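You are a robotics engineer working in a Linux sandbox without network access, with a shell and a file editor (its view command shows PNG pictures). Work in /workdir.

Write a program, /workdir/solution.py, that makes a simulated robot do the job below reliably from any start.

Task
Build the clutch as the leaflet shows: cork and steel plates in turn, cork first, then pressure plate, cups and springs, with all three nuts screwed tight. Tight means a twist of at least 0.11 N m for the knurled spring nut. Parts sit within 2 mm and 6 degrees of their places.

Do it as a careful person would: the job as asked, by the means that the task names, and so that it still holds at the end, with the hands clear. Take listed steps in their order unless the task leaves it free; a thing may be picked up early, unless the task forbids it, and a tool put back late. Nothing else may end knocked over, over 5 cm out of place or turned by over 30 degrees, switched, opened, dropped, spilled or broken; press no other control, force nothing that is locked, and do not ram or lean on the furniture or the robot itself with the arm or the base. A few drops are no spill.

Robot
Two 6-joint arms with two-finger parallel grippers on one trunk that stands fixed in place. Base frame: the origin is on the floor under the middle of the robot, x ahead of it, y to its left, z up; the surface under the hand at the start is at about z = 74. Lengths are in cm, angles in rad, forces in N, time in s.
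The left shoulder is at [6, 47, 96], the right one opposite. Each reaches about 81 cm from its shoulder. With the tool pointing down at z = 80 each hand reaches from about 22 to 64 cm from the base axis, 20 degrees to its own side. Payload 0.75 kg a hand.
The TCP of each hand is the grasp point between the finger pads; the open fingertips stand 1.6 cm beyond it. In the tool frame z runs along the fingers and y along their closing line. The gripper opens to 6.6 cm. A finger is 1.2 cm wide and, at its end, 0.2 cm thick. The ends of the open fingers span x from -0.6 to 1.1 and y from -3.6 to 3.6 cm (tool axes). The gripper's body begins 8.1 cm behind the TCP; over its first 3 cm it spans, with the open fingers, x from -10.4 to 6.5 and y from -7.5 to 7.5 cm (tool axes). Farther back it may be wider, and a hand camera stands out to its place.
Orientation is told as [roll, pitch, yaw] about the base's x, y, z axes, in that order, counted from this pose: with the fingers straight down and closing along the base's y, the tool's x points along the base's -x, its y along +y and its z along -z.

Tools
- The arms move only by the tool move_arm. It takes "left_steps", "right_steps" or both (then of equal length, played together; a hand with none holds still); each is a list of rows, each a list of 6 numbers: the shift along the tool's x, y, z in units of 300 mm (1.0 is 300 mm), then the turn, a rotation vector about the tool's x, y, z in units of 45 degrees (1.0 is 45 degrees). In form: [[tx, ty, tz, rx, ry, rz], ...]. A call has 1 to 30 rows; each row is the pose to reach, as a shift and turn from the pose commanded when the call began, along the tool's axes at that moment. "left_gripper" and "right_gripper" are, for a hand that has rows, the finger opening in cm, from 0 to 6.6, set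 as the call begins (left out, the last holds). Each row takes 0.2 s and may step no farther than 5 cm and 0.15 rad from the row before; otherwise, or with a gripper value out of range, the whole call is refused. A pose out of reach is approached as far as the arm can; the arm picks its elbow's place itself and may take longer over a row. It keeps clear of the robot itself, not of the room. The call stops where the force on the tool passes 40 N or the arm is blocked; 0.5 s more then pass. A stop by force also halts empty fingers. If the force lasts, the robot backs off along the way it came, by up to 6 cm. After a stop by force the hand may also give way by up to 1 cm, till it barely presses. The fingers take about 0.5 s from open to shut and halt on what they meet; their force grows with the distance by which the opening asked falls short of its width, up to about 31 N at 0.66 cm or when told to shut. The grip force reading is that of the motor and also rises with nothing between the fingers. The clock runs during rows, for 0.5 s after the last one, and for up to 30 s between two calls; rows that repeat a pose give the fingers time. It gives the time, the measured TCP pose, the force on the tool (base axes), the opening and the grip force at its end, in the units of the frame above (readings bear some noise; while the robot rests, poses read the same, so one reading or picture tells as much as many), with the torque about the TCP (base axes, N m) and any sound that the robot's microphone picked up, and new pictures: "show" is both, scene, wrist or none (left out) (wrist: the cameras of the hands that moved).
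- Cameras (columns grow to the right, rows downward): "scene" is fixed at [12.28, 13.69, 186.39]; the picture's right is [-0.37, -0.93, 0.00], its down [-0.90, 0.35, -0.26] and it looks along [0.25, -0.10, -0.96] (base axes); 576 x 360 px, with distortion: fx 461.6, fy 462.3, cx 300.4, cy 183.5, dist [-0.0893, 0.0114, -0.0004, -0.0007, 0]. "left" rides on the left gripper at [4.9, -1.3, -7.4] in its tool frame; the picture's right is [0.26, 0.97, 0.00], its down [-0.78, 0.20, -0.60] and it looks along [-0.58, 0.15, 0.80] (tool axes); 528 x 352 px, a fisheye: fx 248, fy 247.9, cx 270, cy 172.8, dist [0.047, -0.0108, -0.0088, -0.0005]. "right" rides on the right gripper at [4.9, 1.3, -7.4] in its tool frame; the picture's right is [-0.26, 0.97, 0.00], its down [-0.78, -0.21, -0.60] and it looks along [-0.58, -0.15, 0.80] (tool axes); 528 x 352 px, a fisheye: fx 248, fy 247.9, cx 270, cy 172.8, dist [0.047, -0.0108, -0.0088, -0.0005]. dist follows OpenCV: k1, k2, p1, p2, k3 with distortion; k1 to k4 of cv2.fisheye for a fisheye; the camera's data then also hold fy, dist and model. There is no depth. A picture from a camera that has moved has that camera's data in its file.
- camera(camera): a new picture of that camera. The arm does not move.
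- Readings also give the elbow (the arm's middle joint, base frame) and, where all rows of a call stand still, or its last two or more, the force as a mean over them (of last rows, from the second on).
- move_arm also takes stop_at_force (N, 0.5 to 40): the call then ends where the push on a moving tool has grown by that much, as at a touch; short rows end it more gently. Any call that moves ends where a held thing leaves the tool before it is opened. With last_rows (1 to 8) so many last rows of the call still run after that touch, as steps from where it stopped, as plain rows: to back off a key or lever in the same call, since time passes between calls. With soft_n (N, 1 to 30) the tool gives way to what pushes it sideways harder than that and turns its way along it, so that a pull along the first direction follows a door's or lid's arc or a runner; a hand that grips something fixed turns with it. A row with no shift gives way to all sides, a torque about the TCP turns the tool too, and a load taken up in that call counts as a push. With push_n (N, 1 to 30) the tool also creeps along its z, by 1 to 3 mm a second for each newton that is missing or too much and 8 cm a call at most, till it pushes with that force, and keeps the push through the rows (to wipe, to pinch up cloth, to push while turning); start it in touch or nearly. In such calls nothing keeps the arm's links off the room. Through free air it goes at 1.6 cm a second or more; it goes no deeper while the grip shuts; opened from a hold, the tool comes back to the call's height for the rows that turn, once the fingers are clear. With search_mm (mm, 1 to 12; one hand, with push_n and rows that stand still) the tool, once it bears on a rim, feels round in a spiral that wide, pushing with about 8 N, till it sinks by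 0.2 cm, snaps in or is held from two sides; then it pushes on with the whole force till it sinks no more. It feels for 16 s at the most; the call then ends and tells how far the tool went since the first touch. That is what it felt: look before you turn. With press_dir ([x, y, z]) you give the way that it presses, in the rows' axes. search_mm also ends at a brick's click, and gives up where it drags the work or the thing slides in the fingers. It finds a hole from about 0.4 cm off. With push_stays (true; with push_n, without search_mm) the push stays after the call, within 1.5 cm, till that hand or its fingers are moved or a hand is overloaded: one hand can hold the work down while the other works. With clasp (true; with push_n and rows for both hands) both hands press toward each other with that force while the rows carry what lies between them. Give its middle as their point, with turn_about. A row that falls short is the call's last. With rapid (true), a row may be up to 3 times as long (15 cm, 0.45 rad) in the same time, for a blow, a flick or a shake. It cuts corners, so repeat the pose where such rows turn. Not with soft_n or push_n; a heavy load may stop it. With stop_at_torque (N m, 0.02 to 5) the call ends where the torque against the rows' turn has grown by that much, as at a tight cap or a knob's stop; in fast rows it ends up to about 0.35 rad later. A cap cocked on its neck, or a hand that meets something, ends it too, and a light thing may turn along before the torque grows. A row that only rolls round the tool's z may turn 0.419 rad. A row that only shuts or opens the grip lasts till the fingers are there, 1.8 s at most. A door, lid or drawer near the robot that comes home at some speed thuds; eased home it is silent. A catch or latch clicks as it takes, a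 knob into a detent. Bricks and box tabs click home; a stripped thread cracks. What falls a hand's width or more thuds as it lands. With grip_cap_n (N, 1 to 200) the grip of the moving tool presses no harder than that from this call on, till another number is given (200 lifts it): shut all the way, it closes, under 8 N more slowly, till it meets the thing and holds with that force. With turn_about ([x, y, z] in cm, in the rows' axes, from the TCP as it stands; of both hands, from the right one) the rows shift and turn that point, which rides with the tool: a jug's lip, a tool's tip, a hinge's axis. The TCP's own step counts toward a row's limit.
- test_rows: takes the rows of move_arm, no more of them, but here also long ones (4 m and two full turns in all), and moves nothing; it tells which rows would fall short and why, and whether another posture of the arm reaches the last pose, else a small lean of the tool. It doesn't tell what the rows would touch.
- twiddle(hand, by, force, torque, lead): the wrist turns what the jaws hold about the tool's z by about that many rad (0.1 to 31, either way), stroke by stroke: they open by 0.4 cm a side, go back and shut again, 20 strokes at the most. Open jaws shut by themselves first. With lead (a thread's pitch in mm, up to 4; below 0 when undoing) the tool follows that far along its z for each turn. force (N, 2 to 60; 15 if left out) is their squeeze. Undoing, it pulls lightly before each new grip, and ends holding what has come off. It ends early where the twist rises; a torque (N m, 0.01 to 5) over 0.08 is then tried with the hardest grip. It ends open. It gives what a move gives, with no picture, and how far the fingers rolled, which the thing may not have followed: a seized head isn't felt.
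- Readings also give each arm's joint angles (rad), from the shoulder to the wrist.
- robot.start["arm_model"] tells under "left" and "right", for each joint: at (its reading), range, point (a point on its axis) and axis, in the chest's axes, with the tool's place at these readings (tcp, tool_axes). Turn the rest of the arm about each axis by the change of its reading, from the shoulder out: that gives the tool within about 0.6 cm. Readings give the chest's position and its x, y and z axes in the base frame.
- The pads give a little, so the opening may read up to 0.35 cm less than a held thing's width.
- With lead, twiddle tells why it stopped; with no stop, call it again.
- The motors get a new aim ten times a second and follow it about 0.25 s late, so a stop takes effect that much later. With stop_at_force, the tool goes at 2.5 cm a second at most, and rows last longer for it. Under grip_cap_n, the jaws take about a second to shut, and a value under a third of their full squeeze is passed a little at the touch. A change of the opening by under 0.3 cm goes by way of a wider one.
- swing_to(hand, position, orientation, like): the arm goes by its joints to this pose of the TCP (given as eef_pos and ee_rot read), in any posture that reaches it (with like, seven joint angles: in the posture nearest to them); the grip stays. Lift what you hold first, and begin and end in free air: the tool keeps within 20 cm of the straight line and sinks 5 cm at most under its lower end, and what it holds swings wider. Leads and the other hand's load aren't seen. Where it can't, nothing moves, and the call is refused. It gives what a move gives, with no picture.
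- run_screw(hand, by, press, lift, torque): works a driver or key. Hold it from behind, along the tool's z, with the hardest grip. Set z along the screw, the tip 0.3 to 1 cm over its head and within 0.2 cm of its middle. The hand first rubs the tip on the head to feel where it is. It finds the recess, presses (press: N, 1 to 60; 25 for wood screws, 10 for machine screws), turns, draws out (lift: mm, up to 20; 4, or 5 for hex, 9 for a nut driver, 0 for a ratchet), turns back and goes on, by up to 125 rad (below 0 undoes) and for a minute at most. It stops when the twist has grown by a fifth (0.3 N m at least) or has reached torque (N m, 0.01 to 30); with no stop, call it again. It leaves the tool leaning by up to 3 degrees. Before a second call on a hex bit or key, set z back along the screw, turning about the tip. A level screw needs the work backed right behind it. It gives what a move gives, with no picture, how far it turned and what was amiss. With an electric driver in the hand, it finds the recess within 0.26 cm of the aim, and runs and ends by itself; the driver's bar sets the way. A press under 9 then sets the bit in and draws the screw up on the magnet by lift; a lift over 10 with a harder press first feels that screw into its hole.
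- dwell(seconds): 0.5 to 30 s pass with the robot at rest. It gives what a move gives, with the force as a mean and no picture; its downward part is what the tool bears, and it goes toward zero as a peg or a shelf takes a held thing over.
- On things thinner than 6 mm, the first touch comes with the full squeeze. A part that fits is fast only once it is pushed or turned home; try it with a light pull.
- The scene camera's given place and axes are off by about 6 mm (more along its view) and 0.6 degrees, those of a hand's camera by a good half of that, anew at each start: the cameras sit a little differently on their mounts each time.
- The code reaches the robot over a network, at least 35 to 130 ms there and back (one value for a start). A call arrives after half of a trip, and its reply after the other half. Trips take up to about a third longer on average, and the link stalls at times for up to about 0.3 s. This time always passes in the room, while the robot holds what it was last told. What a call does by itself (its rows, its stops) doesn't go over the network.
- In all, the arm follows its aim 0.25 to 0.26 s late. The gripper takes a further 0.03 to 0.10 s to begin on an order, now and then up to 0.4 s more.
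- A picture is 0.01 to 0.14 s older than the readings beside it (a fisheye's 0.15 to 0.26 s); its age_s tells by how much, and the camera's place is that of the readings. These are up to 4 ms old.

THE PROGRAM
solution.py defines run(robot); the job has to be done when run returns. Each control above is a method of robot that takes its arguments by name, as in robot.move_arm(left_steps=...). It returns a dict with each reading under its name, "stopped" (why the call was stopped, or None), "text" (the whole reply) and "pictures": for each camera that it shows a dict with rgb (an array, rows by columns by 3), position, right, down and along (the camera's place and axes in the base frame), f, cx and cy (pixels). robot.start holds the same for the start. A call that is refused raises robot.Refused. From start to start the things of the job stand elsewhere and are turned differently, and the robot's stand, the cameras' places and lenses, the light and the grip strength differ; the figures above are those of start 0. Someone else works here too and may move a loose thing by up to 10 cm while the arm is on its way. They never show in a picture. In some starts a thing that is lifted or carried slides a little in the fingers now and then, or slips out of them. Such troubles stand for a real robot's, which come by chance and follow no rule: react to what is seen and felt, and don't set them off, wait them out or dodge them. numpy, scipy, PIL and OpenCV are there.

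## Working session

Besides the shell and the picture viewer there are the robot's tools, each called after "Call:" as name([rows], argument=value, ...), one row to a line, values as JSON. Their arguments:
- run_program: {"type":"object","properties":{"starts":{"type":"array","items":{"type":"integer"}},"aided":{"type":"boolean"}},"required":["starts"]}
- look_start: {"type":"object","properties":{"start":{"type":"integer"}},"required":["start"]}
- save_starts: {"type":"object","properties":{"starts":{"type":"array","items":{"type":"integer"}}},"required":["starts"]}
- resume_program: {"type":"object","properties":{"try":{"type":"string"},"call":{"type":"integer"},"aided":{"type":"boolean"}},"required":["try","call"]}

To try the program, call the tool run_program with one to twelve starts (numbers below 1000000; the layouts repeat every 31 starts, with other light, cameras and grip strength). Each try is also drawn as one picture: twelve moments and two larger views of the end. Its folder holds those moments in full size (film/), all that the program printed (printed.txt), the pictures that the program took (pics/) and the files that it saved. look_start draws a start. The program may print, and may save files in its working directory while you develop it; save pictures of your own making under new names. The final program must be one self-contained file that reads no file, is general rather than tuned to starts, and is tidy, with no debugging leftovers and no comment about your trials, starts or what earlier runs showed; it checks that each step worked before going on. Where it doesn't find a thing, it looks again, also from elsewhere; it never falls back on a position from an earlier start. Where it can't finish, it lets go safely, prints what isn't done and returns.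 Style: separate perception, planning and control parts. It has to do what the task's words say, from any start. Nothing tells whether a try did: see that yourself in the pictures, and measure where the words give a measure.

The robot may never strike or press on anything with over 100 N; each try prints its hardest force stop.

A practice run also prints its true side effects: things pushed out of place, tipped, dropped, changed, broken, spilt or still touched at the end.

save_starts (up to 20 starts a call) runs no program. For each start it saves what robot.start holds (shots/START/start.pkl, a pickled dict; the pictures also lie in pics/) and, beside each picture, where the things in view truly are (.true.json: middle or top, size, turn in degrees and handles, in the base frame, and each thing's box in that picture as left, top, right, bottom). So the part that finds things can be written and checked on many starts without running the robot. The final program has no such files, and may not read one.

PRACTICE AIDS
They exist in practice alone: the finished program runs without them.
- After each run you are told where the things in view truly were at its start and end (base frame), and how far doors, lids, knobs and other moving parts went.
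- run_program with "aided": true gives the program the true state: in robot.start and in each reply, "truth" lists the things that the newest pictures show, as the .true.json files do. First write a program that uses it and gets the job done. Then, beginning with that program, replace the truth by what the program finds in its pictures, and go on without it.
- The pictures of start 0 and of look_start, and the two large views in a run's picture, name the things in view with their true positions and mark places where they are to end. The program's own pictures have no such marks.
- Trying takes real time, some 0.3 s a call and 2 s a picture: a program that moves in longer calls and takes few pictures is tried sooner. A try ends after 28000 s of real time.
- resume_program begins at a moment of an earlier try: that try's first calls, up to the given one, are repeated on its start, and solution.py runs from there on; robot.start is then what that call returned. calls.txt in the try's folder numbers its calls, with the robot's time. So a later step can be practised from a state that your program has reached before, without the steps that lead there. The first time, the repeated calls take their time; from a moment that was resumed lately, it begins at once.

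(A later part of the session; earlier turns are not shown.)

```bash
cd /workdir; ls; cat build.sh; wc -l src/*; cat exp/modes.py; ls runs | tail -15
```

```text
__pycache__
build.sh
dev
exp
pics
runs
shots
solution.py
src
start0
v
#!/bin/bash
# build.sh -> final solution.py (notes stripped);  build.sh exp.py -> solution.py with harness + experiment
cd /workdir
if [ -z "$1" ]; then cat src/*.py | grep -v '^\s*note(' > solution.py
else (echo "import os;os.environ['OPENBLAS_NUM_THREADS']='1'"; cat src/*.py dev/harness.py "$@") > solution.py; fi
python3 -m py_compile solution.py && wc -l solution.py
   207 src/a_geometry.py
   497 src/b_shapes.py
   519 src/c_vision.py
   146 src/d_calibration.py
   287 src/e_scene.py
   117 src/h_space.py
   415 src/i_plan.py
   228 src/k_arm.py
   199 src/l_work.py
   168 src/m_survey.py
   167 src/n_fit.py
   129 src/o_nut.py
   162 src/p_job.py
  3241 total
LIMIT=2700; MODES={k:'small sdrop' for k in range(340,372)}; SPOIL={}
031_start318
031_start319
031_start320
031_start322
031_start323
031_start326
031_start327
032_start341
032_start345
032_start348
032_start354
032_start357
032_start361
032_start364
032_start370
```

```bash
cd /workdir; cat src/p_job.py; cat exp/f2.py
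```

```text
# --------------------------------------------------------------------------
# The job
# --------------------------------------------------------------------------

class Job:
    """Fills the seats of the basket one after the other, trying again after a setback."""

    MOST_TRIES, MOST_MOVES = 11, 7

    def __init__(self, robot):
        self.worker = Worker(robot)
        self.scene, self.planner = self.worker.scene, self.worker.planner
        self.surveyor, self.fitter = Surveyor(self.worker), Fitter(self.worker)
        self.runner = NutRunner(self.fitter)
        self.open_seats = seats(Basket())
        self.loose_nuts, self.shifted = 0, []

    def persist(self, step, *arguments):
        """Does a step; after a setback the hand is cleared and what has moved is found again."""
        reason = None
        for _ in range(self.MOST_TRIES):
            try:
                if reason:
                    self.recover()
                return step(*arguments)
            except Setback as setback:
                note('SETBACK', setback)
                print("Setback:", setback)
                reason = str(setback)
        raise Impasse(reason)

    def recover(self):
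        self.planner.shun_attempt()
        self.worker.withdraw()
        if self.scene.basket_lost:
            self.surveyor.find_basket()
        self.surveyor.follow_leads()

    def clear_away(self, part):
        """Moves a part out of the way, and looks for what it may have hidden."""
        move, place = self.planner.aside(part), part.pose
        note('ASIDE', part.shape.name, '%.2f' % move.cost, move.hand)
        if not np.isfinite(move.cost):
            raise Impasse("there is no room for the %s" % part.shape.name)
        self.worker.pick(part, move)
        self.shifted.append(part)
        if isinstance(part.shape, Plate) and self.scene.missing(SteelPlate) > 0:
            self.scene.leads.append(Thing(SteelPlate(), place))
        self.worker.put_down(move.place)
        self.surveyor.follow_leads()

    def make_room(self, part):
        """Shifts what keeps a part from its seat: another part, or else the basket."""
        blocker = self.planner.in_the_way(part, self.open_seats[0])
        if blocker:
            return self.clear_away(blocker)
        drag = None if self.scene.is_on_basket(part) else self.planner.making_room(part)
        note('MAKE ROOM', drag and (drag.hand, drag.shift))
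        if drag is None:
            self.surveyor.distrust(part)
            raise Setback("the %s cannot be taken from where it seems to lie" % part.shape.name)
        before = self.scene.basket.pose
        try:
            self.worker.drag_basket(drag)
        finally:
            self.worker.withdraw()
            self.surveyor.find_basket()
            self.scene.basket_dragged += (self.scene.basket.pose - before)[:3, 3] * (1, 1, 0)

    def uncover_steel(self):
        """Takes the pressure plate off the steel plates, which it may hide."""
        scene = self.scene
        if scene.missing(PressurePlate) > 0:
            self.surveyor.search(PressurePlate())
        for lid in of_kind(scene.parts, PressurePlate):
            if lid not in self.shifted and (scene.missing(SteelPlate) > 0 or any(
                    lid in scene.lying_on(plate) for plate in of_kind(scene.parts, SteelPlate))):
                self.clear_away(lid)

    def free_parts(self, shape):
        """Parts of a kind that can be taken; if there are none, one is uncovered or searched for."""
        scene = self.scene
        if isinstance(shape, SteelPlate):
            self.uncover_steel()
        for part in list(filter(scene.is_on_basket, scene.parts)):
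            if part.shape.name != shape.name:
                self.clear_away(part)
        for _ in range(4):
            known = of_kind(scene.parts, shape)
            free = list(filter(scene.is_on_basket, known)) or [part for part in known if not scene.lying_on(part)]
            if free:
                return free
            if known:
                self.clear_away(scene.lying_on(known[0])[0])
            elif not self.surveyor.search(shape):
                break
        raise Impasse("no %s was found" % shape.name)

    def fetch(self, seat):
        """Gets a part into a hand that can bring it to the seat, setting it down on the way if need be."""
        for _ in range(self.MOST_MOVES):
            plans = [(self.planner.to_seat(part, seat), part) for part in self.free_parts(seat.shape)]
            plan, part = min(plans, key=lambda option: option[0].cost)
            note('MOVE', part.shape.name, '%.2f' % plan.cost, plan.move.hand, plan.move.hold and round(plan.move.hold.lean / DEG), plan.last, tell(part.pose))
            if not np.isfinite(plan.cost):
                self.make_room(part)
                continue
            self.worker.pick(part, plan.move)
            if plan.last:
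                return
            self.worker.put_down(plan.move.place)
        raise Setback("the %s did not get to its seat" % seat.shape.name)

    def mount(self, seat):
        """Brings a part to its seat, unless a try that failed may have left one there, and makes sure of it."""
        is_nut, picture = isinstance(seat.shape, Nut), None
        if not (self.scene.seat_unchecked and self.scene.missing(seat.shape) > 0):
            self.fetch(seat)
            (self.runner.start if is_nut else self.fitter.insert)(seat)
            picture = self.worker.picture()
        self.fitter.check_seat(seat, picture)
        if is_nut and not self.runner.tighten(seat):
            self.loose_nuts += 1

    def fill(self, seat):
        self.persist(self.mount, seat)
        self.scene.basket.shape.mounted.append(Thing(seat.shape, seat.pose))
        self.scene.seat_unchecked = False
        self.open_seats.pop(0)

    def build(self):
        self.persist(self.surveyor.take_stock)
        while self.open_seats:
            self.fill(self.open_seats[0])

    def finish(self):
        """Leaves both hands empty and clear, and tells what is not done."""
        worker = self.worker
        for _ in range(3):
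            try:
                if worker.load:
                    worker.withdraw()
                for hand in sorted(SIDES, key=lambda hand: hand != worker.arm.hand):
                    worker.park(hand)
                break
            except (Setback, Impasse) as trouble:
                print("Setback:", trouble)
        if self.open_seats:
            print("Not put in:", ", ".join(seat.shape.name for seat in self.open_seats))
        if self.loose_nuts:
            print("Not felt to be tight: %d of the nuts" % self.loose_nuts)
        if not self.open_seats and not self.loose_nuts:
            print("The clutch is built, and all three nuts are tight.")


def run(robot):
    job = Job(robot)
    try:
        job.build()
    except Exception as trouble:  # Whatever ends the work, the hands still have to let go and get clear.
        print("Cannot go on:", trouble)
    job.finish()
import resource
START=int(os.getcwd().split('_start')[-1]) if '_start' in os.getcwd() else 0
exec(open('/workdir/exp/modes.py').read())
class TimeUp(Exception): pass
def spoil(job,name,shift,yaw):
    insert=Fitter.insert;done=[]
    def bad(s,seat):
        if done or not seat.shape.name.startswith(name): return insert(s,seat)
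        done.append(1);seat=s.bring(seat);seat=seat._replace(pose=shifted(seat.pose,shift)@pose(rot_z(yaw*DEG)));note('SPOILED')
        s.worker.arm.edge(s.over_seat(seat,s.OVER_WALL-.2),s.worker.load.foot());s.leave(4.5)
    Fitter.insert=bad
def drops(most,low=2,high=9):
    bring=Fitter.bring;count={};rng=np.random.default_rng(START)
    def dropping(s,seat):
        key=(seat.shape.name,seat.stud);w=s.worker
        turned=s.planner.in_basket(w.arm.hand,w.load.true_hold(),seat)[1]
        if count.get(key,0)>=most or turned is None: return bring(s,seat)
        count[key]=count.get(key,0)+1;tool=s.over_seat(turned,12.0)
        shift=rng.uniform(low,high)*heading(w.space.bearing(w.arm.hand,tool[:3,3])+np.pi+rng.uniform(-1.7,1.7))
        w.go(shifted(tool,shift));note('DROPPING',seat.shape.name,shift);w.arm.grip(3.5);w.arm.grip(0,show='wrist')
        note('DROPPED',[(t['centre'],t['tilt']) for t in _robot[0].truth if t['name'].endswith(seat.shape.name) and np.hypot(*(t['centre']-s.scene.basket.pose[:3,3])[:2])<16])
        raise Slip('a part slipped out of the fingers')
    Fitter.bring=dropping
def small_drops():
    bring=Fitter.bring;done=set();rng=np.random.default_rng(START)
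    def dropping(s,seat):
        key=(seat.shape.name,seat.stud);w=s.worker
        turned=s.planner.in_basket(w.arm.hand,w.load.true_hold(),seat)[1]
        if key in done or turned is None or isinstance(seat.shape,Plate): return bring(s,seat)
        done.add(key);kind=rng.integers(3);tool=s.over_seat(turned,12.0)
        if kind==1:
            mid=blend(raised(w.arm.tool(),max(tool[2,3]-2-w.arm.tool()[2,3],0)),tool,rng.uniform(.1,.8))
            if np.isfinite(w.space.strain(w.arm.hand,mid)) and w.space.clearance(apply(mid,HAND_BODY))>1: w.go(mid)
        if kind==2: w.go(shifted(tool,rng.uniform(0,4)*heading(w.space.bearing(w.arm.hand,tool[:3,3])+np.pi+rng.uniform(-1.7,1.7))))
        at=(w.arm.tool()@w.load.held)[:3,3];note('DROPPING',seat.shape.name,kind,at);w.arm.grip(3.5);w.arm.grip(0,show='wrist')
        note('DROPPED',[(t['centre'],t['tilt']) for t in _robot[0].truth if t['name'].endswith(seat.shape.name) and np.hypot(*(t['centre']-at)[:2])<16])
        raise Slip('a part slipped out of the fingers')
    Fitter.bring=dropping;NutRunner.tighten=lambda s,seat:True
    fill=Job.fill
    def lenient(s,seat):
        try: fill(s,seat);note('FILLED',seat.shape.name)
        except Impasse as e:
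            note('IMPASSE',e);s.scene.basket.shape.mounted.append(Thing(seat.shape,seat.pose));s.scene.seat_unchecked=False;s.open_seats.pop(0);s.worker.withdraw()
            for p in list(filter(s.scene.is_on_basket,s.scene.parts)): s.scene.parts.remove(p)
    Job.fill=lenient
def run(robot):
    t=time.time();robot=logged(robot);mode=MODES.get(START,'')
    send=Arm.send
    def timed(s,*a,**k):
        if time.time()-t>LIMIT: raise TimeUp
        return send(s,*a,**k)
    Arm.send=timed
    job=Job(robot)
    try:
        try:
            if 'rings' in mode: job.open_seats=job.open_seats[:8]
            if 'steels' in mode:
                S=job.open_seats;job.open_seats=[S[0]]+[S[1]._replace(pose=raised(S[1].pose,.2*k)) for k in range(2 if START in SPOIL else 3)]
            if mode=='drops':
                S=job.open_seats;job.open_seats=[S[0],S[1],S[7]];drops(2)
            if 'sdrop' in mode: small_drops()
            if START in SPOIL: spoil(job,*SPOIL[START])
            job.persist(job.surveyor.take_stock)
            note('STOCK',[(s.name,job.scene.missing(s)) for s in (CorkPlate,SteelPlate,PressurePlate,Cup,Spring,Nut) if job.scene.missing(s)])
            if 'small' in mode:
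                job.scene.basket.shape.mounted+=[Thing(s.shape,s.pose) for s in job.open_seats[:7]];del job.open_seats[:7]
                _m=Scene.missing;Scene.missing=lambda s,sh:0 if sh.name in('cork plate','steel plate') else _m(s,sh)
            while job.open_seats:
                note('SEAT',job.open_seats[0].shape.name,'sim %.0f real %.0f'%(robot.last['time'],time.time()-t));job.fill(job.open_seats[0])
        except Impasse as e: print('Cannot go on:',e);note('IMPASSE',e)
        job.finish()
    except TimeUp: print('time up')
    finally: note('END sim %.0f real %.0f cpu %.0f rss %.0f'%(robot.last['time'],time.time()-t,time.process_time(),resource.getrusage(0).ru_maxrss/1e3))
```

```bash
cd /workdir; cat src/i_plan.py
```

```text
# --------------------------------------------------------------------------
# Planning: which hand takes a part, how, and where to
# --------------------------------------------------------------------------

Hold = namedtuple("Hold", "tool pinch width lean")
Seat = namedtuple("Seat", "shape pose stud")
Move = namedtuple("Move", "cost hand hold grasp place")
Plan = namedtuple("Plan", "cost move last")
Drag = namedtuple("Drag", "hand tool shift")
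NO_MOVE = Move(np.inf, None, None, None, None)
ROOM = 0.7
TIP = np.array([0.3, 0, Fingertips.end])
NUT_PINCH = np.array([0.24, 0, Fingertips.end - 0.45])


def hold_at(point, yaw, lean, depth, width, across=0.3):
    """A hold with a point of the part between the pads, so deep in from the fingertips."""
    rotation, pinch = pointing(yaw, lean, yaw), np.array([across, 0, Fingertips.end - depth])
    return Hold(pose(rotation, point - rotation @ pinch), pinch, width, lean)


def holds(shape):
    """The ways to hold a part, apart from those that its symmetry adds."""
    if isinstance(shape, PressurePlate):
        return [hold_at(0.95 * UP, yaw, lean, 0.45, 2 * shape.knob)
                for yaw in np.arange(0, 120, 15) * DEG for lean in np.array([0, 15, 30, 42]) * DEG]
    if isinstance(shape, Plate):
        angle, outer = (0, shape.tab_end) if isinstance(shape, CorkPlate) else (np.pi / 6, shape.outer)
        point = (outer + shape.inner) / 2 * heading(angle) - shape.thick / 2 * UP
        return [hold_at(point, angle + side * np.pi / 2, lean, shape.thick / 2 + 0.2, outer - shape.inner)
                for side in (-1, 1) for lean in np.array([0, 8, 15, 22, 30, -15]) * DEG]
    return [hold_at((shape.top - shape.grip) * UP, 0, lean, 0.3 + 0.1 * (lean == 0), 2 * shape.rim,
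                    0.24 if isinstance(shape, Nut) and not lean else 0.3)
            for lean in np.unique(np.outer((-1, 1), (0, 12, 22, 30, 36, 42, 48, 54, 58, 62, 66, 75, 90))) * DEG]


def odd_holds(shape):
    """The ways to hold a lying part only for laying it anew: by its ends, or from beyond its bottom."""
    hold = hold_at(np.zeros(3), 0, 0.0, 0.2, shape.length)
    by_ends = [hold._replace(tool=pose(rot_z(spin * DEG) @ rot_x(side * np.pi / 2)) @ hold.tool)
               for side in (-1, 1) for spin in (0, 4, 8, 12)]
    return by_ends + [hold_at((shape.top - shape.grip) * UP, 0, side * lean * DEG, 0.3, 2 * shape.rim)._replace(lean=np.pi / 2)
                      for side in (-1, 1) for lean in range(105, 151, 9)]


def all_holds(shape):
    return holds(shape) + odd_holds(shape)


def askew(part):
    """Poses into which the closing fingers can swing a small part that is hard to get at."""
    if is_lying(part.pose):
        return [pose(rot_z(skew * DEG) @ part.pose[:3, :3], part.pose[:3, 3]) for skew in (-20, 20)]
    pinch = (part.shape.top - part.shape.grip) * UP
    return [part.pose @ pose(tilt, pinch - tilt @ pinch) for tilt in (turn(18 * DEG * heading(k * np.pi / 3)) for k in range(6))]


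def turns(shape):
    """The turns that leave a part as it is."""
    count = shape.symmetry or 24
    spins = [pose(rot_z(2 * np.pi * k / count)) for k in range(count)]
    flipped = [pose(rot_x(np.pi)) @ spin for spin in spins]
    return spins + flipped if shape.reversible else spins


def seats(basket):
    """Where the parts belong in the basket's frame, in the order of the leaflet."""
    places, level = [], basket.floor
    for shape in [CorkPlate(), SteelPlate()] * 3 + [CorkPlate(), PressurePlate()]:
        level += shape.thick
        yaw = {CorkPlate: 0, SteelPlate: np.pi / 6, PressurePlate: basket.first_stud}[type(shape)]
        places.append(Seat(shape, flat_pose(0, 0, level, yaw), None))
    cup_bottom = level + Cup.flange - Cup.length
    for shape, bottom in ((Cup(), cup_bottom), (Spring(), cup_bottom + Cup.floor), (Nut(), basket.stud_top)):
        places += [Seat(shape, flat_pose(*stud, bottom - shape.bottom), k) for k, stud in enumerate(basket.studs())]
    return places


def crowding(gaps, wanted):
    """The cost of fingers that come nearer to things than wanted."""
    if gaps.min() < -0.35:
        return np.inf
    return 3 * max(wanted - gaps.min(), 0) + 6 * max(-gaps.min(), 0) + np.maximum(wanted - gaps, 0).sum() / 10


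class Planner:
    """Chooses hands, holds and resting places."""

    HOVER, MOST_DRAG, MOST_LEVER = 4.5, 4.1, 34.0
    REGRASP, SIDELONG = 2.0, 8.0
    NUT_HEIGHT, MOST_SKEW, FIRST_TURN = 8.8, 17 * DEG, 0.8

    def __init__(self, scene, space):
        self.scene, self.space = scene, space
        self.attempt, self.shunned = None, []

    def shun_attempt(self):
        """Makes the tool pose of the last attempt dear, so that the next is made in another way."""
        self.shunned += [] if self.attempt is None else [self.attempt]
        self.attempt = None

    def reach_cost(self, hand, tool):
        if tool[2, 2] > -0.38:
            return np.inf
        failures = sum(apart(tool, other) < 1.5 and np.trace(tool[:3, :3].T @ other[:3, :3]) > 2.75
                       for other in self.shunned)
        return failures + max(self.space.strain(hand, tool), self.space.strain(hand, raised(tool, self.HOVER)))

    def body_cost(self, tool, ignore=()):
        """The cost of a gripper's body that comes near things."""
        gap = self.space.clearance(apply(tool, HAND_BODY), ignore)
        return 5 * max(0.7 - gap, 0) if gap > 0.15 else np.inf

    def cheapest(self, hand, tools, room_cost):
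        """The best of some tool poses: first by reach, then by the room for the hand."""
        best = (np.inf, None)
        for cost, k in sorted((self.reach_cost(hand, tool), k) for k, tool in enumerate(tools)):
            if cost >= best[0]:
                break
            best = min(best, (cost + room_cost(tools[k]), k), key=first)
        return best

    def on_table(self, hand, hold, part, place):
        """The cost of holding a part at a place on the table, and the part's best turn there."""
        fingers, give = finger_points(hold.width + ROOM), 0.2 * isinstance(part.shape, Plate)

        def room_cost(tool):
            cost = self.body_cost(tool, [part]) + 8 * tool[2, 1] ** 2
            if np.isfinite(cost):
                cost += crowding(self.space.finger_gaps(apply(raised(tool, give), fingers), part), 0.4)
            return cost

        places = [place @ turn for turn in turns(part.shape)]
        cost, k = self.cheapest(hand, [turned @ hold.tool for turned in places], room_cost)
        return cost, None if k is None else places[k]

    def release(self, seat, hold):
        """The pose in the basket in which a part is let go: as low as the opened fingertips stay clear.

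        A steel plate dips on its far side, which so goes round the hub before the fingers open.
        """
        basket, shape = self.scene.basket.shape, seat.shape
        tips = apply(hold.tool, Fingertips(hold.width + shape.let_go).ends())

        def lifted(place):
            return raised(place, max(max(basket.hub_top, basket.level) + 0.15 - apply(place, tips)[:, 2].min(), shape.drop))

        place = lifted(seat.pose)
        if isinstance(shape, SteelPlate):
            outward = unit(tips.mean(axis=0) * (1, 1, 0))
            dip = place[2, 3] + shape.bottom - max(basket.hub_top - 0.48, basket.level)
            place = lifted(seat.pose @ pose(turn(dip / (2 * shape.inner) * np.cross(outward, UP)), -0.08 * outward))
        return place

    def in_basket(self, hand, hold, seat):
        """The cost of bringing a part to its seat, and the seat in the part's best turn there."""
        basket, fingers = self.scene.basket, finger_points(hold.width + seat.shape.let_go)

        def room_cost(tool):
            gaps = basket.shape.close_distance(apply(inverse(basket.pose) @ tool, fingers), seat.stud)
            cost = self.body_cost(tool) + crowding(gaps, 0.25)
            if isinstance(seat.shape, Nut):
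                cost += self.space.strain(hand, raised(swivelled(tool, hold.pinch, self.FIRST_TURN), 1))
            return cost

        over = inverse(seat.pose) @ self.release(seat, hold)
        places = [seat.pose @ turn for turn in turns(seat.shape) if turn[2, 2] > 0]
        cost, k = self.cheapest(hand, [basket.pose @ place @ over @ hold.tool for place in places], room_cost)
        cost += abs(hold.lean) * (2 if isinstance(seat.shape, Plate) else 1) + self.SIDELONG * (abs(hold.lean) > 50 * DEG)
        return cost, None if k is None else seat._replace(pose=places[k])

    def hold_cost(self, hand, hold):
        """Rings are best seen on the side away from the camera; a level hand is the most exact."""
        return 0.3 * (inverse(hold.tool)[1, 3] * SIDES[hand] < -1) + 0.3 * abs(hold.lean)

    def grasps(self, part, place, ways=holds):
        """For each hand and hold, the cheapest way to hold a part that lies at a place."""
        options = {}
        for hand, (k, hold) in itertools.product(SIDES, enumerate(ways(part.shape))):
            cost, turned = self.on_table(hand, hold, part, place)
            if np.isfinite(cost):
                options[hand, k] = Move(cost + self.hold_cost(hand, hold), hand, hold, turned, None)
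        return options

    def direct(self, grasps, seat_costs):
        return min((move._replace(cost=move.cost + seat_costs[key]) for key, move in grasps.items()),
                   key=first, default=NO_MOVE)

    def seat_costs(self, seat):
        return {(hand, k): self.in_basket(hand, hold, seat)[0]
                for hand in SIDES for k, hold in enumerate(holds(seat.shape))}

    def carry(self, grasps, part, place):
        """The cheapest way to set a part down at a place."""
        best = NO_MOVE
        for move in sorted(grasps.values(), key=first):
            if move.cost < best.cost:
                cost, turned = self.on_table(move.hand, move.hold, part, place)
                best = min(best, move._replace(cost=move.cost + cost, place=turned), key=first)
        return best

    def is_free(self, part, place, footprint):
        return self.space.clearance(apply(place, footprint), [part]) > 0.25

    def level_feet(self, spacing, footing, overhang=0):
        """Points on the table and the trays round which a circle lies level, but for some twelfths of it in a row."""
        spots = itertools.product(np.arange(Scene.WORKPLACE[0][0] + 4.5, 13, spacing), np.arange(-42, 43, spacing), [0])
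        points = apply(self.scene.middle(), list(spots))
        levels = self.scene.support(points[:, None] + arc(footing, 0, 12)[0])
        points[:, 2] = levels.max(axis=1)
        low = levels < points[:, 2:]
        return points[~np.all([np.roll(low, k, axis=1) for k in range(overhang + 1)], axis=0).any(axis=1)]

    def stations(self, part):
        """Free places at which a part can rest upright, each with a cost; a plate is best raised off its ground."""
        shape = part.shape
        if isinstance(shape, Sleeve):
            places = [(0, flat_pose(*foot - shape.bottom * UP)) for foot in self.level_feet(3, 1.5)]
            radii = (0.1, 0.8, 1.6, 2.4)
        else:
            places = [(0, tray.pose @ flat_pose(*spot, Tray.rail_top + shape.thick))
                      for tray in self.scene.trays.values() for spot in tray.shape.rests()]
            places += [(1, tray.pose @ flat_pose(*spot, shape.thick))
                       for tray in self.scene.trays.values() for spot in tray.shape.sidings()]
            places += [(1, flat_pose(*foot + shape.thick * UP)) for foot in self.level_feet(1.5, 4.3, 4)]
            radii = np.arange(shape.size, shape.inner - 1, -0.5)
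        footprint = np.concatenate([arc(radius, shape.bottom + 0.3, 6 + int(14 * radius))[0] for radius in radii])
        taken = [other.pose for other in self.scene.parts if other is not part and isinstance(other.shape, Plate)]
        if self.scene.missing(SteelPlate) > 1 and isinstance(shape, PressurePlate):
            taken += self.scene.bare_slots(SteelPlate())
        return [(cost, place) for cost, place in places if self.is_free(part, place, footprint)
                and all(apart(place, other) > Plate.size + shape.size for other in taken)]

    def spread(self, stations, rank, count):
        """The best ranked stations that lie some way from each other."""
        chosen = []
        for cost, place in sorted(stations, key=lambda station: station[0] + rank(station[1][:3, 3])):
            if len(chosen) < count and all(apart(place, other) > 4 or abs(place[2, 3] - other[2, 3]) > 0.5 for _, other in chosen):
                chosen.append((cost, place))
        return chosen

    def handy(self, stations, hands, count):
        """The stations that lie best for all of some hands."""
        shoulders = [self.space.calibration.linkage[hand].shoulder for hand in hands]
        return self.spread(stations, lambda point: 0.15 * max(
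            abs(np.hypot(*(point - shoulder)[:2]) - 45) for shoulder in shoulders), count)

    def by_station(self, part, grasps, seat_costs, stations, best):
        """The best plan that sets a part down at one of some stations, if it betters the best so far."""
        yaws = np.arange(0, 1, 0.25) * 2 * np.pi / part.shape.symmetry if part.shape.symmetry else [0]
        for (extra, station), yaw in itertools.product(stations, yaws):
            place = station @ pose(rot_z(yaw))
            move = self.carry(grasps, part, place)
            if move.cost + extra + self.REGRASP < best.cost:
                cost = move.cost + extra + self.REGRASP + self.direct(self.grasps(part, place), seat_costs).cost
                best = min(best, Plan(cost, move, False), key=first)
        return best

    def by_stations(self, part, grasps, seat_costs, best):
        """The best plan that sets a part down where a hand can take it on to its seat, if it betters the best so far."""
        fitting = {hand for (hand, _), cost in seat_costs.items() if np.isfinite(cost)}
        stations = self.stations(part) if grasps else []
        for hands in {frozenset([hand, other]) for hand in fitting for other, _ in grasps}:
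            best = self.by_station(part, grasps, seat_costs, self.handy(stations, hands, 5), best)
        return best

    def to_seat(self, part, seat):
        """The best plan for bringing a part to its seat: its cost, its first move, and whether that is the last."""
        grasps, seat_costs = self.grasps(part, part.pose), self.seat_costs(seat)
        move = self.direct(grasps, seat_costs)
        best = Plan(move.cost, move, True)
        if best.cost > min(seat_costs.values()) + self.REGRASP + 0.5:
            best = self.by_stations(part, grasps, seat_costs, best)
        if isinstance(part.shape, Plate):
            return best
        if best.cost > 9:
            best = min(best, self.lay_down(part, grasps), key=first)
        if best.cost > 12 and is_lying(part.pose):
            best = min(best, self.lay_down(part, self.grasps(part, part.pose, odd_holds)), key=first)
        for place in askew(part) if best.cost > 30 else []:
            best = (min(best, self.lay_down(part, self.grasps(part, place, all_holds)), key=first) if is_lying(place)
                    else self.by_stations(part, self.grasps(part, place), seat_costs, best))
        return best

    def lay_down(self, part, grasps):
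        """A plan that first lays a small part where it is easy to stand up: with its top toward the shoulder."""
        best = NO_MOVE
        for hand in {hand for hand, _ in grasps}:
            for _, place in self.handy(self.stations(part), [hand], 4):
                foot = place[:3, 3] + part.shape.bottom * UP
                lying = flat_pose(*foot, self.space.bearing(hand, foot) + np.pi) @ part.shape.rests()[2]
                if apart(lying, part.pose) > 2 or lying[:3, 2] @ part.pose[:3, 2] < 0.8:
                    best = min(best, self.carry(grasps, part, lying), key=first)
        return Plan(best.cost + 3 * self.REGRASP, best, False)

    def aside(self, part):
        """The cheapest move of a part to a free place, away from where one hand leaves things for the other."""
        grasps, shoulders = self.grasps(part, part.pose), [pose(None, arm.shoulder) for arm in self.space.calibration.linkage.values()]
        stations = [(0.3 * max(86 - max(apart(place, shoulder) for shoulder in shoulders), 0), place)
                    for _, place in self.stations(part) if apart(place, part.pose) > part.shape.size + 4.8]
        moves = [(extra, self.carry(grasps, part, place)) for hand in {hand for hand, _ in grasps}
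                 for extra, place in self.handy(stations, [hand], 5)]
        return min((move._replace(cost=move.cost + extra) for extra, move in moves), key=first, default=NO_MOVE)

    def in_the_way(self, part, seat):
        """Another part that can be moved aside, and without which a part gets to its seat; None if there is none."""
        parts, middle = self.scene.parts, self.scene.middle() @ flat_pose(-8, -12, 0)
        others = [other for other in parts if other is not part and not self.scene.lying_on(other)]
        for other in sorted(others, key=lambda other: min(apart(other.pose, part.pose), apart(other.pose, middle)))[:4]:
            parts.remove(other)
            cost = self.to_seat(part, seat).cost
            parts.append(other)
            if np.isfinite(cost) and np.isfinite(self.aside(other).cost):
                return other
        return None

    def making_room(self, part):
        """The short drag of the basket after which a part is easiest to take, or None if none helps."""
        basket, options = self.scene.basket, []
        place, home = basket.pose, shifted(basket.pose, -self.scene.basket_dragged)
        rim = rectangle((-Basket.base_x, -Basket.base_y), (Basket.base_x, Basket.base_y), 1.0, 20)[0]
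        needed = min(0.5, self.space.clearance(apply(place, rim), [basket]) - 0.1)
        for distance, k in itertools.product((0.65 * self.MOST_DRAG, self.MOST_DRAG), range(24)):
            goal = shifted(home, distance * heading(k * np.pi / 12))
            shift = goal[:3, 3] - place[:3, 3]
            levers = {hand: abs(np.cross(place[:3, 3] - arm.shoulder, unit(shift))[2])
                      for hand, arm in self.space.calibration.linkage.items()}
            if apart(goal, place) > 1 and min(levers.values()) < self.MOST_LEVER and all(
                    self.space.clearance(apply(blend(place, goal, share), rim), [basket]) > needed for share in (0.5, 1)):
                basket.pose = blend(place, goal, 0.9)
                costs = [move.cost for move in self.grasps(part, part.pose).values()]
                basket.pose = place
                options += [(min(costs) - 0.05 * len(costs) + 0.02 * lever, hand, shift)
                            for hand, lever in levers.items() if costs and lever < self.MOST_LEVER]
        for _, hand, shift in sorted(options, key=first):
            tool = self.stud_grip(hand, shift)
            if tool is not None:
                return Drag(hand, tool, shift)
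        return None

    def stud_grip(self, hand, shift):
        """The pose in which to drag the basket by the free stud that lies best in line with a shift."""
        basket, fingers, best = self.scene.basket, finger_points(1.6), (np.inf, None)
        turned = [pointing(yaw, lean, yaw) for yaw in np.arange(0, 360, 15) * DEG
                  for lean in np.array([0, 12, 24, 36, -12, -24, -36]) * DEG]
        for stud, centre in enumerate(basket.shape.studs()):
            top = max([6.4] + [part.pose[2, 3] + part.shape.top for part in basket.shape.mounted
                               if np.hypot(*(part.pose[:2, 3] - centre)) < 1])
            point = apply(basket.pose, (*centre, top + 0.45))

            def room_cost(tool):
                gaps = basket.shape.close_distance(apply(inverse(basket.pose) @ tool, fingers), stud)
                return crowding(gaps, 0.3) + 2 * (1 + tool[2, 2]) + self.reach_cost(hand, shifted(tool, shift))

            tools = [pose(rotation, point - rotation @ TIP) for rotation in turned]
            cost, k = self.cheapest(hand, tools, room_cost)
            if k is not None and top < Basket.stud_top:
                offside = abs(np.cross(point - basket.pose[:3, 3], unit(shift))[2])
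                best = min(best, (cost + offside + 3 * point[2], tools[k]), key=first)
        return best[1]

    def resting_place(self, hand, hold, part):
        """The pose in which to set down a part that a hand holds, or None if there is no place."""
        best = (np.inf, None)
        for extra, place in self.handy(self.stations(part), [hand], 8):
            cost, turned = self.on_table(hand, hold, part, place)
            best = min(best, (cost + extra, turned), key=first)
        return best[1]

    def touch(self, point):
        """The hand and the pose with which to set shut fingertips on a point in the basket's frame."""
        basket, fingers, options = self.scene.basket, finger_points(0), []

        def room_cost(tool):
            return (crowding(basket.shape.close_distance(apply(inverse(basket.pose) @ tool, fingers)), 0.2)
                    + 2 * (1 + tool[2, 2]))

        for hand in SIDES:
            tip = apply(basket.pose, point)
            turned = [pointing(yaw, lean, self.space.bearing(hand, tip))
                      for yaw in np.arange(0, 360, 15) * DEG for lean in np.array([0, 12, 24, 36]) * DEG]
            tools = [pose(rotation, tip - rotation @ TIP) for rotation in turned]
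            cost, k = self.cheapest(hand, tools, room_cost)
            options += [] if k is None else [(cost, hand, tools[k])]
        if not options:
            raise Impasse("a part that hangs in the basket is out of reach")
        return min(options, key=first)[1:]

    def nut_grip(self, hand, seat, sweep=0.0):
        """The most upright pose round a nut on its stud that can swivel by `sweep` either way; it is so swivelled."""
        point = apply(self.scene.basket.pose, (*seat.pose[:2, 3], self.NUT_HEIGHT))
        bearing = self.space.bearing(hand, point)
        for lean in np.arange(0, 46, 1.5) * DEG:
            rotation = pointing(bearing, lean, bearing)
            tool = pose(rotation, point - rotation @ NUT_PINCH)
            if all(self.space.calibration.joints(hand, raised(swivelled(tool, NUT_PINCH, angle), rise))[2] > 0.36
                   for angle in (-sweep, sweep) for rise in (0, 1)):
                break
        return swivelled(tool, NUT_PINCH, sweep)

    def nut_hand(self, seat):
        return min(SIDES, key=lambda hand: self.nut_grip(hand, seat)[2, 2]
                   + 1e-4 * np.linalg.norm(self.scene.basket.pose[:3, 3] - self.space.calibration.linkage[hand].shoulder))

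    def nut_stroke(self, hand, seat):
        """How far the wrist can roll either way with a nut: the pads must stay about upright, and the hand clear."""
        middle = self.nut_grip(hand, seat)
        for angle in np.arange(0.5, 2.61, 0.1):
            tools = [rolled(middle, NUT_PINCH, side * (angle + 0.1)) for side in (-1, 1)]
            if any(abs(tool[2, 1]) > np.sin(self.MOST_SKEW) or self.space.clearance(apply(tool, HAND_BODY)) < 0.7
                   for tool in tools):
                break
        return angle
```

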